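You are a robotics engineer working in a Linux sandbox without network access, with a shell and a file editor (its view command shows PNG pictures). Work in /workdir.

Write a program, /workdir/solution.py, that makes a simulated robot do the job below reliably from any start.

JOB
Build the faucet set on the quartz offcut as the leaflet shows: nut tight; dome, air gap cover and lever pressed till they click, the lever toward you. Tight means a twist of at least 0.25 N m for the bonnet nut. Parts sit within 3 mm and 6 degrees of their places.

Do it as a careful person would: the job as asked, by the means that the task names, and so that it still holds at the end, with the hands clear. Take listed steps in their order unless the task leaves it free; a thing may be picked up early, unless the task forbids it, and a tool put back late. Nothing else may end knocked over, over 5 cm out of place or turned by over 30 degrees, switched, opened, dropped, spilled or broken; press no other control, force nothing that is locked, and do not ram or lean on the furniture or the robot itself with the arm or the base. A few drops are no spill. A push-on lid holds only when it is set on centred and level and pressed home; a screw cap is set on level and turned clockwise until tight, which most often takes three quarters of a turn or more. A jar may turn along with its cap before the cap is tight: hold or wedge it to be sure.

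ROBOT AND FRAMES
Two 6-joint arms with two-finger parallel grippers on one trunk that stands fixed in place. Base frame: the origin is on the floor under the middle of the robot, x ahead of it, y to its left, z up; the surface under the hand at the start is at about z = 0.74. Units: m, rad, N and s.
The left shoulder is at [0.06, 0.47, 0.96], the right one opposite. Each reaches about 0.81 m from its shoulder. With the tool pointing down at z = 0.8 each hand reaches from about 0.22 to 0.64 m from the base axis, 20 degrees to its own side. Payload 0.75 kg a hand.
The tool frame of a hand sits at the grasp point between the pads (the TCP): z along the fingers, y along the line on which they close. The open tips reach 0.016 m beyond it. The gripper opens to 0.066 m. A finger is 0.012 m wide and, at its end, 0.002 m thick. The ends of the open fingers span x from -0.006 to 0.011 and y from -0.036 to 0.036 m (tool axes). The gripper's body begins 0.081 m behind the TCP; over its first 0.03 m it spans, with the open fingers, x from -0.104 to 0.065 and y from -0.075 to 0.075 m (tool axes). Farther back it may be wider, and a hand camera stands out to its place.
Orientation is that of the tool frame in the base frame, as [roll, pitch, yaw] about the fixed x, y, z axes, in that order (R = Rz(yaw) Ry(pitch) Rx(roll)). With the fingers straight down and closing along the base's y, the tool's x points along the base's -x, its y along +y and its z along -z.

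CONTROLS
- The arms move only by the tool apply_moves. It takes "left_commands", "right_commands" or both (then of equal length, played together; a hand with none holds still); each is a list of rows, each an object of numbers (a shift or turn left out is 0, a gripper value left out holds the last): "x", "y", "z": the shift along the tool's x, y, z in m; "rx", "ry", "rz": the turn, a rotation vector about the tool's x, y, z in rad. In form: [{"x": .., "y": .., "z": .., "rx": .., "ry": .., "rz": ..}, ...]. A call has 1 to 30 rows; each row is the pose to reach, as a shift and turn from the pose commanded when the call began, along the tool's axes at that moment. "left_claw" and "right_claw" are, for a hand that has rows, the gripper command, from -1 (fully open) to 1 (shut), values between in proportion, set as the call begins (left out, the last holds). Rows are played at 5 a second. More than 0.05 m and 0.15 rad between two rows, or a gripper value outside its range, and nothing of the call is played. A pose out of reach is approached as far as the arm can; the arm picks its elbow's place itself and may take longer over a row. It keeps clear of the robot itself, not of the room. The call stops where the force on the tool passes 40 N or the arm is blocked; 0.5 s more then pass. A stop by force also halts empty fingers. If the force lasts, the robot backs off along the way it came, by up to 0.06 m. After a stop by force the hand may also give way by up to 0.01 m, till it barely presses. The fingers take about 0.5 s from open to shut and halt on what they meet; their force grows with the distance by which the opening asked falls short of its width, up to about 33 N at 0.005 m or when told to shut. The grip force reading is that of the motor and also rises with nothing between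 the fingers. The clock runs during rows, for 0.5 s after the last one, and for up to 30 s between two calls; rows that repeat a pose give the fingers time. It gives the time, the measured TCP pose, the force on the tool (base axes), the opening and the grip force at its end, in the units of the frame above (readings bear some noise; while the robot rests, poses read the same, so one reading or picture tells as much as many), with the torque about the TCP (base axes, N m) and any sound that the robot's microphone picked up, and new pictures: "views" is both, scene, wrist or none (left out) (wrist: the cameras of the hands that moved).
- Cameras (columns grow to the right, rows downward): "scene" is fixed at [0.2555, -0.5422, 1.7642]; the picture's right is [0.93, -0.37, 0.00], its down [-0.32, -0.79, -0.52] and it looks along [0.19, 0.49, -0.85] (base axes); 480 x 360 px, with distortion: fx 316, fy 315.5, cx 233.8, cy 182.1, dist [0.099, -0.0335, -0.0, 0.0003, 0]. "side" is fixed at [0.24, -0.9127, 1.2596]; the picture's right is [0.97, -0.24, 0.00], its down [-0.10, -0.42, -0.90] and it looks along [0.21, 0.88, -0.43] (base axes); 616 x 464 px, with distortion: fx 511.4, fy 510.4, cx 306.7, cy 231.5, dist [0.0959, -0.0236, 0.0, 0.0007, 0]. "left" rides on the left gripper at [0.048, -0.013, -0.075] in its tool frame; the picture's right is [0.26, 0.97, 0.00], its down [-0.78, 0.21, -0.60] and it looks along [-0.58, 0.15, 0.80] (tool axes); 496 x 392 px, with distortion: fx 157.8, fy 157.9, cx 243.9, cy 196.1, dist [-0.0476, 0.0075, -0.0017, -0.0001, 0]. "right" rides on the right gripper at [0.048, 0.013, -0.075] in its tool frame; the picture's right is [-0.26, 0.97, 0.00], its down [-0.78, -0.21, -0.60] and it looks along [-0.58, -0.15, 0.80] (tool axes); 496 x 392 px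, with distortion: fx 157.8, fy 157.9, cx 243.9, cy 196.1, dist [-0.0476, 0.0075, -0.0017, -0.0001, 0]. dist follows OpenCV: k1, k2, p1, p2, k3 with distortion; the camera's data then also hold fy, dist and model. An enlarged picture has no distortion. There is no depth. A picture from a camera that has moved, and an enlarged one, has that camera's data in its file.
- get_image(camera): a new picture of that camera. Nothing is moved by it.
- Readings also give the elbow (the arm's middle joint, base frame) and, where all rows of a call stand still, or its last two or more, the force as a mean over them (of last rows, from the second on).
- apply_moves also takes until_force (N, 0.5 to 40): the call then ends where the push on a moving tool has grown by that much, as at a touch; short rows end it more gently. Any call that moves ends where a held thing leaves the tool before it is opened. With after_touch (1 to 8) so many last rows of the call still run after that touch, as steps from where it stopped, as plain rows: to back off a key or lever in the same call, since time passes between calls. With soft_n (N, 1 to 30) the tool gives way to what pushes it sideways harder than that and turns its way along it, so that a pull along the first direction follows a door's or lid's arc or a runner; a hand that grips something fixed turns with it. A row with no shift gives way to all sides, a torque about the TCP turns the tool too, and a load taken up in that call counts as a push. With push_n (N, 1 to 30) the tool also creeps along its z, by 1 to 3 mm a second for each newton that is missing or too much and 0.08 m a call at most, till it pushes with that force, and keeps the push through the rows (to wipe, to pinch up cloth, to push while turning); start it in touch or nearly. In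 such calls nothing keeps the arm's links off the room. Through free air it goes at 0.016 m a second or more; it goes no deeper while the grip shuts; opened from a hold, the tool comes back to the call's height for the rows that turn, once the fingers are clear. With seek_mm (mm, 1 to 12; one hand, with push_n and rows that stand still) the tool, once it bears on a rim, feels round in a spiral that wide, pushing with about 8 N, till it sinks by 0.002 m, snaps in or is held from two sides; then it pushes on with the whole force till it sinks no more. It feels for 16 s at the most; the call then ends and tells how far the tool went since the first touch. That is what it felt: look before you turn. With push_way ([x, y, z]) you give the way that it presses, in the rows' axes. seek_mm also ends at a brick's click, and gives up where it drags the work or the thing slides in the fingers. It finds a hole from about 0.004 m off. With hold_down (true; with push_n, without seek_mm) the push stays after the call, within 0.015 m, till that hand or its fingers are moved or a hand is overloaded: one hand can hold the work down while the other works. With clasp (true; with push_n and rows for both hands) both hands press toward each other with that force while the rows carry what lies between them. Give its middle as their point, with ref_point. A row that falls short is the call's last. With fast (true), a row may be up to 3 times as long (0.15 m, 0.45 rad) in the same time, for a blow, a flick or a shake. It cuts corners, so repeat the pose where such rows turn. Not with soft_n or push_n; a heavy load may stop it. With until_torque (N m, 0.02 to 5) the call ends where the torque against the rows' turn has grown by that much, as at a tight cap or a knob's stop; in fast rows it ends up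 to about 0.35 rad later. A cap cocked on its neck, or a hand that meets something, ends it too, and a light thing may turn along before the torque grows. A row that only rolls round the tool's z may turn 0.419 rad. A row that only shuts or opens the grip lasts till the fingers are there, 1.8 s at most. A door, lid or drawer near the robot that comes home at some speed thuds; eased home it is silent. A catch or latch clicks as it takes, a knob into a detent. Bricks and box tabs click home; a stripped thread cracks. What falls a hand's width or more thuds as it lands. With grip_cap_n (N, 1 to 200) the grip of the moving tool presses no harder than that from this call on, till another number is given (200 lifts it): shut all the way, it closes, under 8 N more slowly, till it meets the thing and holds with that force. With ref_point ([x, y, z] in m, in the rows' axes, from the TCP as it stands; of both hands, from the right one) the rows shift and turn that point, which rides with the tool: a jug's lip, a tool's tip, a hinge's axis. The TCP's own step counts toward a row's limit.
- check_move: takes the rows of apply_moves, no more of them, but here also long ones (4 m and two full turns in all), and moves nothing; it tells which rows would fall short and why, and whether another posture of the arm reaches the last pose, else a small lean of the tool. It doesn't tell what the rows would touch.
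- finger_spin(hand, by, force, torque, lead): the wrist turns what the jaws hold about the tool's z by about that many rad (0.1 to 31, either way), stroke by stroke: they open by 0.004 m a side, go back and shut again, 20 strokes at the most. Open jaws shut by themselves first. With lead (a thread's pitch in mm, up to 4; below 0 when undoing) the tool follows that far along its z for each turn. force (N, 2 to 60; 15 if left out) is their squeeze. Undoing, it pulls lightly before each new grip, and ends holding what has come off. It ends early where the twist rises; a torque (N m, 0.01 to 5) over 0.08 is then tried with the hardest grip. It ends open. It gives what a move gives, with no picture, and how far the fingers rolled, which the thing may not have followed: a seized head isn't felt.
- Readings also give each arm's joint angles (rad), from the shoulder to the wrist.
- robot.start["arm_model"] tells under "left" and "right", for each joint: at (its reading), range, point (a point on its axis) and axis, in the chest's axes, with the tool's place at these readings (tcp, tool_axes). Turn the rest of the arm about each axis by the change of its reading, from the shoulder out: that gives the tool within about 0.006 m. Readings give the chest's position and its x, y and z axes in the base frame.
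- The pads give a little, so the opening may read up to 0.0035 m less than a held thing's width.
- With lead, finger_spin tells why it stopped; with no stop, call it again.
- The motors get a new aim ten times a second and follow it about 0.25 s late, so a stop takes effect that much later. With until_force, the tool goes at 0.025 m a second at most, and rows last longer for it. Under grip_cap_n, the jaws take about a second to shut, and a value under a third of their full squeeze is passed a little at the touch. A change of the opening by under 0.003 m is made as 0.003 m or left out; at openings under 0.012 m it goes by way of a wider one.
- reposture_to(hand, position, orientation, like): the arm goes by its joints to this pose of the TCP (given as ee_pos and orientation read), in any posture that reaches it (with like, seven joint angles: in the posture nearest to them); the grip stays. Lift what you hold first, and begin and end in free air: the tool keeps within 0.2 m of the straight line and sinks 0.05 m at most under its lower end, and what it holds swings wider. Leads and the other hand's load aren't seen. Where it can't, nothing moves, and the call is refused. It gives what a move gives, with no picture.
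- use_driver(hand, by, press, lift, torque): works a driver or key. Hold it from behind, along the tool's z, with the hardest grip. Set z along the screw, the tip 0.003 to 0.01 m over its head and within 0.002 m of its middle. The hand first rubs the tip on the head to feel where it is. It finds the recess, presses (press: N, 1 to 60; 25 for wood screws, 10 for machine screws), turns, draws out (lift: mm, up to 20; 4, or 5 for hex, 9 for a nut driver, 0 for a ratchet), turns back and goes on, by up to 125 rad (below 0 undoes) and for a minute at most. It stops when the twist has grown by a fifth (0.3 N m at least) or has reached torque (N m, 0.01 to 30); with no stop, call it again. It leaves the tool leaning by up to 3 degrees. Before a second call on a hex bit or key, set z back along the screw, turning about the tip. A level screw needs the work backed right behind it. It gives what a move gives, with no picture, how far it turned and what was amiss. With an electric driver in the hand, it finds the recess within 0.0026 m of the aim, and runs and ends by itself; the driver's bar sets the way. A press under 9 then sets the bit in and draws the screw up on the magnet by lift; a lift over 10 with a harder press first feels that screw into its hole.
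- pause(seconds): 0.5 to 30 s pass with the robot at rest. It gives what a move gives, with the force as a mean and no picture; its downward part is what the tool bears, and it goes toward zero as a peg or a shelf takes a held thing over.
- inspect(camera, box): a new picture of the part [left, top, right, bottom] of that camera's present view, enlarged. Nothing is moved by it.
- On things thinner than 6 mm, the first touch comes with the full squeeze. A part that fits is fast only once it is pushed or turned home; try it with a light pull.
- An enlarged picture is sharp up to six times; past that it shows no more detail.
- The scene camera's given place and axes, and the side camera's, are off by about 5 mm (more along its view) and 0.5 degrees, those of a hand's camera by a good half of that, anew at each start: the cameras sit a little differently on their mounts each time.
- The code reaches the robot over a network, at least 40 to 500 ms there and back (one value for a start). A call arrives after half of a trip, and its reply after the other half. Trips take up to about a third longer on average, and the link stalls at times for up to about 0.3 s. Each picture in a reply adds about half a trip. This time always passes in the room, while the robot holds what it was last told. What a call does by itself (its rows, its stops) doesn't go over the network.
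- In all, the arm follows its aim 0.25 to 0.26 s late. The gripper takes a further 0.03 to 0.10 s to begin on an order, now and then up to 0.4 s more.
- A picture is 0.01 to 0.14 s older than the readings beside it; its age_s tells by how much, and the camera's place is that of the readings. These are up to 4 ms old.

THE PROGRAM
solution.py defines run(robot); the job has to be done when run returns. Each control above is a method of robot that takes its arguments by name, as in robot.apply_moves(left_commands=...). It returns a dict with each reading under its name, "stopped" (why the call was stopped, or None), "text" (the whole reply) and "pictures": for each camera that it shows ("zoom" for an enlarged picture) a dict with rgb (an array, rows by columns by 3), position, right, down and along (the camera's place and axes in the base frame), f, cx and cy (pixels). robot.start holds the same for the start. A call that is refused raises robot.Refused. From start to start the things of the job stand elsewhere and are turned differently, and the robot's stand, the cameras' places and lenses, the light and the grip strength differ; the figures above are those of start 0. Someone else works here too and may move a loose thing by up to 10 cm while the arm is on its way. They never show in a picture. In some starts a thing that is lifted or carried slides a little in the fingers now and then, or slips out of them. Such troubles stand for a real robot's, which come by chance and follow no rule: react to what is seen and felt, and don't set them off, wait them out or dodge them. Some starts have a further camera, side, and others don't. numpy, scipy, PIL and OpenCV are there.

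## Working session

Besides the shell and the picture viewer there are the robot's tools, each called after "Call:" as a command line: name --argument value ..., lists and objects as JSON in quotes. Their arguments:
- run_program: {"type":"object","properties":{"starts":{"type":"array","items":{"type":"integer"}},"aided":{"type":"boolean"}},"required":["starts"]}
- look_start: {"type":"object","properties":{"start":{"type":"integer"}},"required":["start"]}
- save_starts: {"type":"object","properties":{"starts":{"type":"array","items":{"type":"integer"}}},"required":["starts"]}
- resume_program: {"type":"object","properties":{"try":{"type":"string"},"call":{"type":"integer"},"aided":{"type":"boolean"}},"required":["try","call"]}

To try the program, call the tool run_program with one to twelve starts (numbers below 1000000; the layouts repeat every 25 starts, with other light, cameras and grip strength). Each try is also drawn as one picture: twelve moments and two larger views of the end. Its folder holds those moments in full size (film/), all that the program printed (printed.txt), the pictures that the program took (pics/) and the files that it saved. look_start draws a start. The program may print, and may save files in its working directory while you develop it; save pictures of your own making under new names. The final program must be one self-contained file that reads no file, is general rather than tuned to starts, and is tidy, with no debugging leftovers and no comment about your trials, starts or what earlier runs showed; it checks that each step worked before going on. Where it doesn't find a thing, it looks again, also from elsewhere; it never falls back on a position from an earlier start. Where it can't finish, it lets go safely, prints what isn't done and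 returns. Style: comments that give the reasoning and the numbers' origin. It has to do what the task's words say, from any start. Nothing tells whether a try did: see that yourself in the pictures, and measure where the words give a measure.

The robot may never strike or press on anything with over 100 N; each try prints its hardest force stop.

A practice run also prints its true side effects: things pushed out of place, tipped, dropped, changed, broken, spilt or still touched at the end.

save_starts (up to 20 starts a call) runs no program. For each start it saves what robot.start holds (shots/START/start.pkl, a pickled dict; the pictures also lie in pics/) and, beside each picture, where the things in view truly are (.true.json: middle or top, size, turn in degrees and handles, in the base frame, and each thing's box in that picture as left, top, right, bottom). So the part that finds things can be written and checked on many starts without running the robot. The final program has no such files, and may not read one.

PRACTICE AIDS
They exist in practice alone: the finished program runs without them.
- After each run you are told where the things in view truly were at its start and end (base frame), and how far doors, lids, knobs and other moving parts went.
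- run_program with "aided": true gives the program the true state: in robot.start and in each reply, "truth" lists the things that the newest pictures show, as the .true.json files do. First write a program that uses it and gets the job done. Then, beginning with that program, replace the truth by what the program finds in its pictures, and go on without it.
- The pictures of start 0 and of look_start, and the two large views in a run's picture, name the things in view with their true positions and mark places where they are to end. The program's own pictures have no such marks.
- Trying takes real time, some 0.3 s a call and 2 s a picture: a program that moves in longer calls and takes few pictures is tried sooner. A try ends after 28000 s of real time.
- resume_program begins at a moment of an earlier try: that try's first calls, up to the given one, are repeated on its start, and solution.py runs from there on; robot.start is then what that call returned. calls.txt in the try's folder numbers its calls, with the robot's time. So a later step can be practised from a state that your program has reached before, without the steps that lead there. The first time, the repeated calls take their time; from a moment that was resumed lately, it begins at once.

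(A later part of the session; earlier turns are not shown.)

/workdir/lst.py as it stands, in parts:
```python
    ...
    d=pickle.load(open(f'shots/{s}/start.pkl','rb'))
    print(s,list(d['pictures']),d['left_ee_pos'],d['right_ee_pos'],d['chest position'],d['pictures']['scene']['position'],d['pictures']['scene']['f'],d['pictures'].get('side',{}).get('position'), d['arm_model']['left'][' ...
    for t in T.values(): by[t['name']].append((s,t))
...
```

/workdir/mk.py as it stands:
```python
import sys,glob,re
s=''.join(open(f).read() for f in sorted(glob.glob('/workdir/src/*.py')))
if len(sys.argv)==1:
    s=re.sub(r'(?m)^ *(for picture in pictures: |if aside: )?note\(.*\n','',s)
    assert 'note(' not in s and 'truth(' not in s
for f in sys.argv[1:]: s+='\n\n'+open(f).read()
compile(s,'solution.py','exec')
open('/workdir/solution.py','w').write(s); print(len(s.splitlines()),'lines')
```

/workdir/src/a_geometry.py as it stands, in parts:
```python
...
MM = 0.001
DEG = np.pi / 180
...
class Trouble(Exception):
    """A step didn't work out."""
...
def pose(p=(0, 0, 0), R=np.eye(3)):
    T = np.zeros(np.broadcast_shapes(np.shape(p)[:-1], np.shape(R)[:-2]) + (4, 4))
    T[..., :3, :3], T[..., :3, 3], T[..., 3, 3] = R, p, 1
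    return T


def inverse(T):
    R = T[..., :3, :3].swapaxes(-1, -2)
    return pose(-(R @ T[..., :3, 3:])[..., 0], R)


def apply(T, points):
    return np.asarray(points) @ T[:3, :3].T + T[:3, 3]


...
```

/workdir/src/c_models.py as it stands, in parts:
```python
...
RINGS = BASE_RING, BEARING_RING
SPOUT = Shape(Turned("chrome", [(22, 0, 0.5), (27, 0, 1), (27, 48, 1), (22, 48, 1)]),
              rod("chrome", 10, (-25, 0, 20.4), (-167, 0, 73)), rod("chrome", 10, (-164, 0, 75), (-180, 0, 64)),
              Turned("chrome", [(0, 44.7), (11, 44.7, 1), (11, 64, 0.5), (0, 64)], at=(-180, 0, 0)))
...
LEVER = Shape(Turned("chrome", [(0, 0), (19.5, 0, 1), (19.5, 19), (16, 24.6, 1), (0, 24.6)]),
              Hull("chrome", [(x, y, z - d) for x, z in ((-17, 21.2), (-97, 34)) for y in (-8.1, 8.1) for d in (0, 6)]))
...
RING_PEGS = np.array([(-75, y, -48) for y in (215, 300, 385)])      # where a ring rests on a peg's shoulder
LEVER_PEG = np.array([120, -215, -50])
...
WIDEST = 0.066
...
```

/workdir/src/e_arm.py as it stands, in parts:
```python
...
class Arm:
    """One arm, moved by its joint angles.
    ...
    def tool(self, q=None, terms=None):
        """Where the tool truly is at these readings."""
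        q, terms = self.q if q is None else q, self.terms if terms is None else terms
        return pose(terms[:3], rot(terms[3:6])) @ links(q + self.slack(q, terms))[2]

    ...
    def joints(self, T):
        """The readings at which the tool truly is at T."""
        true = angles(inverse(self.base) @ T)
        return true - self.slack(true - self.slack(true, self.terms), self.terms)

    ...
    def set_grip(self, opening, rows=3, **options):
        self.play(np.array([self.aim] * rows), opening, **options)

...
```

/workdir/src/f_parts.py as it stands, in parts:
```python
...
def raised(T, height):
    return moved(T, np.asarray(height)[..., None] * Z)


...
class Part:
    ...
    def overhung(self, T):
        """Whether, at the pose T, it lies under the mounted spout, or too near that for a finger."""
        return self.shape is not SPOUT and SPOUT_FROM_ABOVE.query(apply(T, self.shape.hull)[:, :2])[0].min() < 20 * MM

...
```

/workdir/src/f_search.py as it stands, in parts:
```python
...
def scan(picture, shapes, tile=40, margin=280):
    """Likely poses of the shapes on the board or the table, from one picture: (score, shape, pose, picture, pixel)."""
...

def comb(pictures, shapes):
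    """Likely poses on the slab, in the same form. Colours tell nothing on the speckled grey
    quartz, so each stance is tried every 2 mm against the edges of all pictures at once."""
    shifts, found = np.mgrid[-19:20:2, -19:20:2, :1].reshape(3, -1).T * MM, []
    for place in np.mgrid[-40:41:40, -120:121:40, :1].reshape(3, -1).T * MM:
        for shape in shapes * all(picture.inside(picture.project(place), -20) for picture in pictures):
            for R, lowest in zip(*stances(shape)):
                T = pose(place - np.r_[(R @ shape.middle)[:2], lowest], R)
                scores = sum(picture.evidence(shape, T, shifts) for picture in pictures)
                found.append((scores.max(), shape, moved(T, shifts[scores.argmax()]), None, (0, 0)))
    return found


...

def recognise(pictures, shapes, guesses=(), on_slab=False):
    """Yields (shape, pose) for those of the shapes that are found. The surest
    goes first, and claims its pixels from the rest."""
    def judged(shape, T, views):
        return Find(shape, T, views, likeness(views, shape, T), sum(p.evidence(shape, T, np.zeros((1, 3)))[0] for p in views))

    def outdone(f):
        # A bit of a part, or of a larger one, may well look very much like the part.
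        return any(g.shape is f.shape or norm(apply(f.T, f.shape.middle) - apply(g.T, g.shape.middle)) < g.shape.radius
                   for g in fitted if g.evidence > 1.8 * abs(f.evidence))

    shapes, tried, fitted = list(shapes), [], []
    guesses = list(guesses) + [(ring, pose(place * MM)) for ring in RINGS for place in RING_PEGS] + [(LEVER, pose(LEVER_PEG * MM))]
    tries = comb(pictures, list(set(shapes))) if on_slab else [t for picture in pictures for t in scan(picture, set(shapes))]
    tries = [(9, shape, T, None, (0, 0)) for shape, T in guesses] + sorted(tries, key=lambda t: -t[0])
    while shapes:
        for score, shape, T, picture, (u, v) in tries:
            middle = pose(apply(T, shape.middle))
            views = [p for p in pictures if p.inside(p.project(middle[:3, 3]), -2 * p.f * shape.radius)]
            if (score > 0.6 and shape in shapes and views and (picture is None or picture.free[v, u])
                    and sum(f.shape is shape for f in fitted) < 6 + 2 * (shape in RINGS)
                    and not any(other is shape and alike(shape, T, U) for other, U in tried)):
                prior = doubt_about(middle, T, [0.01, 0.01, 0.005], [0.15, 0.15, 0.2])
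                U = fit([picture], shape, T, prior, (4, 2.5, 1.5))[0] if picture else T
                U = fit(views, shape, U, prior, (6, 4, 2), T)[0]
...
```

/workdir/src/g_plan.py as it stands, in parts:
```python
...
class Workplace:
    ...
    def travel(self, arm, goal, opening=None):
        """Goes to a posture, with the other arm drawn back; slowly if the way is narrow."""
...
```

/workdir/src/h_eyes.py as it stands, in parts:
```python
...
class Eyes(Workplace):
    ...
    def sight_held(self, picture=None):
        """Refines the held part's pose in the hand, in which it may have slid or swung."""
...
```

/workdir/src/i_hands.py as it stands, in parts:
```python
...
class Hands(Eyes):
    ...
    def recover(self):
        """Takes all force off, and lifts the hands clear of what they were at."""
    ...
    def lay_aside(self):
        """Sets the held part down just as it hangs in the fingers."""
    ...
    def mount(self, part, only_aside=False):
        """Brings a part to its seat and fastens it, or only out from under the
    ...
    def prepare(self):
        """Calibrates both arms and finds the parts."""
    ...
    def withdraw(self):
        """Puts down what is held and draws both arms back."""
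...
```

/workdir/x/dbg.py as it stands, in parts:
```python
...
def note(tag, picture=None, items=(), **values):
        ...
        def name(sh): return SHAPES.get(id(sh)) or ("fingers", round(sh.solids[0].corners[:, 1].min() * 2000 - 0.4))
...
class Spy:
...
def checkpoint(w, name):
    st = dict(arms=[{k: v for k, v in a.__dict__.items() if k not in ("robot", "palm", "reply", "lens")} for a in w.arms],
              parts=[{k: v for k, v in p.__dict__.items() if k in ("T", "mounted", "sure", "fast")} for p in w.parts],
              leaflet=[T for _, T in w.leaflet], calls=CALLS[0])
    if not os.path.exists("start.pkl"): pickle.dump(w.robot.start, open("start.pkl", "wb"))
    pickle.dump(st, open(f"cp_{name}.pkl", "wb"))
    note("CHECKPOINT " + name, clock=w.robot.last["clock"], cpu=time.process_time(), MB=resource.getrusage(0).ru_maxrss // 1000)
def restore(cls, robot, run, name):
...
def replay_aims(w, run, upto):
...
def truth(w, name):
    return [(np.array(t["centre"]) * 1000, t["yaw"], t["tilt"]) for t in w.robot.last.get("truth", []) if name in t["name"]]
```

```bash
cd /workdir; python - <<'E'
p='src/f_search.py'
s=open(p).read()
old=s[s.index("    guesses = list(guesses) + [(ring"):s.index("    while shapes:\n")]
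new='''    if on_slab:
        tries = comb(pictures, list(set(shapes)))
    else:
        tries = [t for picture in pictures for t in scan(picture, set(shapes))]
        guesses = guesses + [(ring, pose(place * MM)) for ring in RINGS for place in RING_PEGS] + [(LEVER, pose(LEVER_PEG * MM))]
    tries = [(9, shape, T, None, (0, 0)) for shape, T in guesses] + sorted(tries, key=lambda t: -t[0])
'''
s=s.replace(old,new).replace("def recognise(pictures, shapes, guesses=(), on_slab=False):","def recognise(pictures, shapes, guesses, on_slab):")
open(p,'w').write(s)
E
cat > x/drops.py <<'E'
import traceback
class Skip(Exception): pass
def run(robot):
    w = Hands(Spy(robot))
    rng = np.random.default_rng(int(abs(robot.start["left_ee_pos"][0]) * 1e5) + int(robot.start["pictures"]["left"]["rgb"].sum()) % 1000)
    S = dict(pending=False, rows=0, broken=False, lost=0, busy=False)
    def tr(part):
        key = part.name.replace("upper ", "").replace("lower ", "")
        return [(c.round(), y, t) for c, y, t in truth(w, key)]
    def base(p): a = w.arms[1]; return apply(a.root @ inverse(a.base), p) * 1000
    _play, _locate, _insert, _pick, _travel = Arm.play, Hands.locate, Hands.insert, Hands.pick, Hands.travel
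    def play(arm, aims, opening=None, may_stop=False, **options):
        if S["pending"] and w.held and arm is w.holder and opening is None and not may_stop:
            if S["phase"] == "lift" and S["in"] == "pick" or S["phase"] != "lift" and S["in"] == "travel":
                lo, hi = dict(lift=(0.6, 0.95), early=(0.05, 0.35), any=(0.3, 0.9))[S["phase"]]
                n = max(1, int(len(aims) * rng.uniform(lo, hi))); S["pending"] = False
                _play(arm, aims[:n], **options)
                T = arm.tool() @ w.hold
                _play(arm, np.array((list(aims[n:n + 2]) + [aims[min(n + 1, len(aims) - 1)]] * 3)[:3]), WIDEST, True)
                _play(arm, np.array([arm.aim] * 4), 0, True)
                note("DROPPED " + w.held.name, phase=S["phase"], at=apply(T, w.held.shape.middle) * 1000, tilt=np.arccos(T[2, 2]) / DEG, w=arm.width * 1000)
                raise Trouble("test drop")
        return _play(arm, aims, opening, may_stop, **options)
    def inside(name, f):
        def g(*a, **k):
            old, S["in"] = S.get("in"), name
            try: return f(*a, **k)
            finally: S["in"] = old
        return g
    def locate(self, part):
        try: _locate(self, part)
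        except Trouble:
            S["lost"] += 1
            if S["lost"] >= 2: raise Skip("lost")
            raise
        if not S["pending"]: note("LOCATED " + part.name, slab=part.middle * 1000, at=base(part.middle), tilt=np.arccos(part.T[2, 2]) / DEG, sure=part.sure, true=tr(part))
    def insert(self, site):
        if S["broken"] and self.parts.index(self.held) < 8:
            self.travel(self.holder, self.holder.joints(raised(site, self.held.clear + 0.012 - site[2, 3]) @ inverse(self.hold)))
            self.sight_held(); self.lay_aside(); raise Skip("fetched")
        _insert(self, site)
    Arm.play, Hands.locate, Hands.insert, Hands.pick, Hands.travel = play, locate, insert, inside("pick", _pick), inside("travel", _travel)
    S["in"] = None
    w.prepare()
    for k, part in enumerate(w.parts):
        try:
            S.update(pending=False, lost=0)
            for later in w.parts[k + 1:] if part.shape is SPOUT else ():
                if later.T is not None and later.overhung(later.T):
                    w.mount(later, only_aside=True)
            S.update(pending=True, phase=rng.choice(["lift", "early", "any"], p=[0.2, 0.35, 0.45]), lost=0)
            w.mount(part)
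            note("RESULT ok " + part.name)
        except Exception as e:
            S["pending"] = False
            good = str(e) == "fetched"
            note("RESULT " + ("ok(fetched) " if good else "FAILED ") + part.name, what=str(e) if isinstance(e, (Skip, Trouble)) else traceback.format_exc()[-500:], true=tr(part))
            if not good: print("FAILED", part.name, e)
            S["broken"] |= k < 8
            try:
                w.recover()
                if w.held: w.lay_aside()
            except Exception as e:
                note("cleanup failed", what=e); w.holder.set_grip(WIDEST, may_stop=True); w.held = None
            checkpoint(w, f"fail{k}")
    w.withdraw()
E
cat > x/r13.py <<'E'
def run(robot):
    w = restore(Hands, robot, "029_start292", "done2"); replay_aims(w, "029_start292", 266)
    w.parts[3].T = None
    for a in w.arms: a.aim_known = False
    w.arms[0].grip = 0
    w.recover()
    w.mount(w.parts[3])
    w.withdraw()
E
python mk.py x/dbg.py x/r13.py; sed -n 264,268p runs/029_start292/calls.txt | cut -c1-200
```

```text
2392 lines
264 548.2 s apply_moves
265 548.5 s inspect
266 556.0 s apply_moves
267 557.2 s apply_moves
268 559.5 s apply_moves
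```

Call:
resume_program --try "029_start292" --call 266

```text
start 292: the program ran to its end; ended at 865 s after 126 calls; force stops 0; side effects: none; picture: runs/030_start292/film.png
truly, at the start (base frame, m): base ring middle [0.45, 0.2, 0.764], turned -90.0 degrees; bearing ring middle [0.45, 0.285, 0.762], turned -90.0 degrees; swivel spout middle [0.654, 0.321, 0.773], turned 132.0 degrees; bearing ring middle [0.45, 0.37, 0.762], turned -90.0 degrees; faucet cartridge middle [0.478, -0.199, 0.788], turned -172.0 degrees; soap pump middle [0.566, -0.316, 0.762], turned 23.0 degrees; bonnet nut middle [0.36, -0.287, 0.76], turned 34.0 degrees; dome cover middle [0.494, -0.422, 0.759], turned -72.0 degrees; faucet lever middle [0.605, -0.23, 0.775], turned -90.0 degrees; air gap cover middle [0.582, -0.385, 0.778], turned 87.0 degrees; quartz offcut middle [0.525, -0.015, 0.817], turned -90.0 degrees; faucet kit board middle [0.535, -0.015, 0.769], turned -90.0 degrees
truly, at the end (base frame, m): base ring middle [0.525, -0.015, 0.812], turned -73.0 degrees; bearing ring middle [0.525, -0.015, 0.819], turned -141.0 degrees; swivel spout middle [0.441, -0.015, 0.861], turned -90.0 degrees; bearing ring middle [0.525, -0.014, 0.872], turned -163.0 degrees; faucet cartridge middle [0.478, -0.199, 0.788], turned -172.0 degrees; soap pump middle [0.566, -0.316, 0.762], turned 23.0 degrees; bonnet nut middle [0.36, -0.287, 0.76], turned 34.0 degrees; dome cover middle [0.494, -0.422, 0.759], turned -72.0 degrees; faucet lever middle [0.605, -0.23, 0.775], turned -90.0 degrees; air gap cover middle [0.582, -0.385, 0.778], turned 87.0 degrees; purple t-shirt middle [0.487, -0.608, 0.784], its own corners (two of the hem, then the upper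 outer ends) [[0.495, -0.702, 0.743], [0.469, -0.598, 0.742], [0.616, -0.689, 0.752], [0.428, -0.677, 0.741]], the middle of its top edge [0.519, -0.498, 0.745], 12% lying open; polishing cloth middle [0.499, 0.525, 0.766], its own corners [[0.557, 0.601, 0.744], [0.515, 0.505, 0.742], [0.404, 0.599, 0.744], [0.6, 0.477, 0.751]], 21% lying open
```

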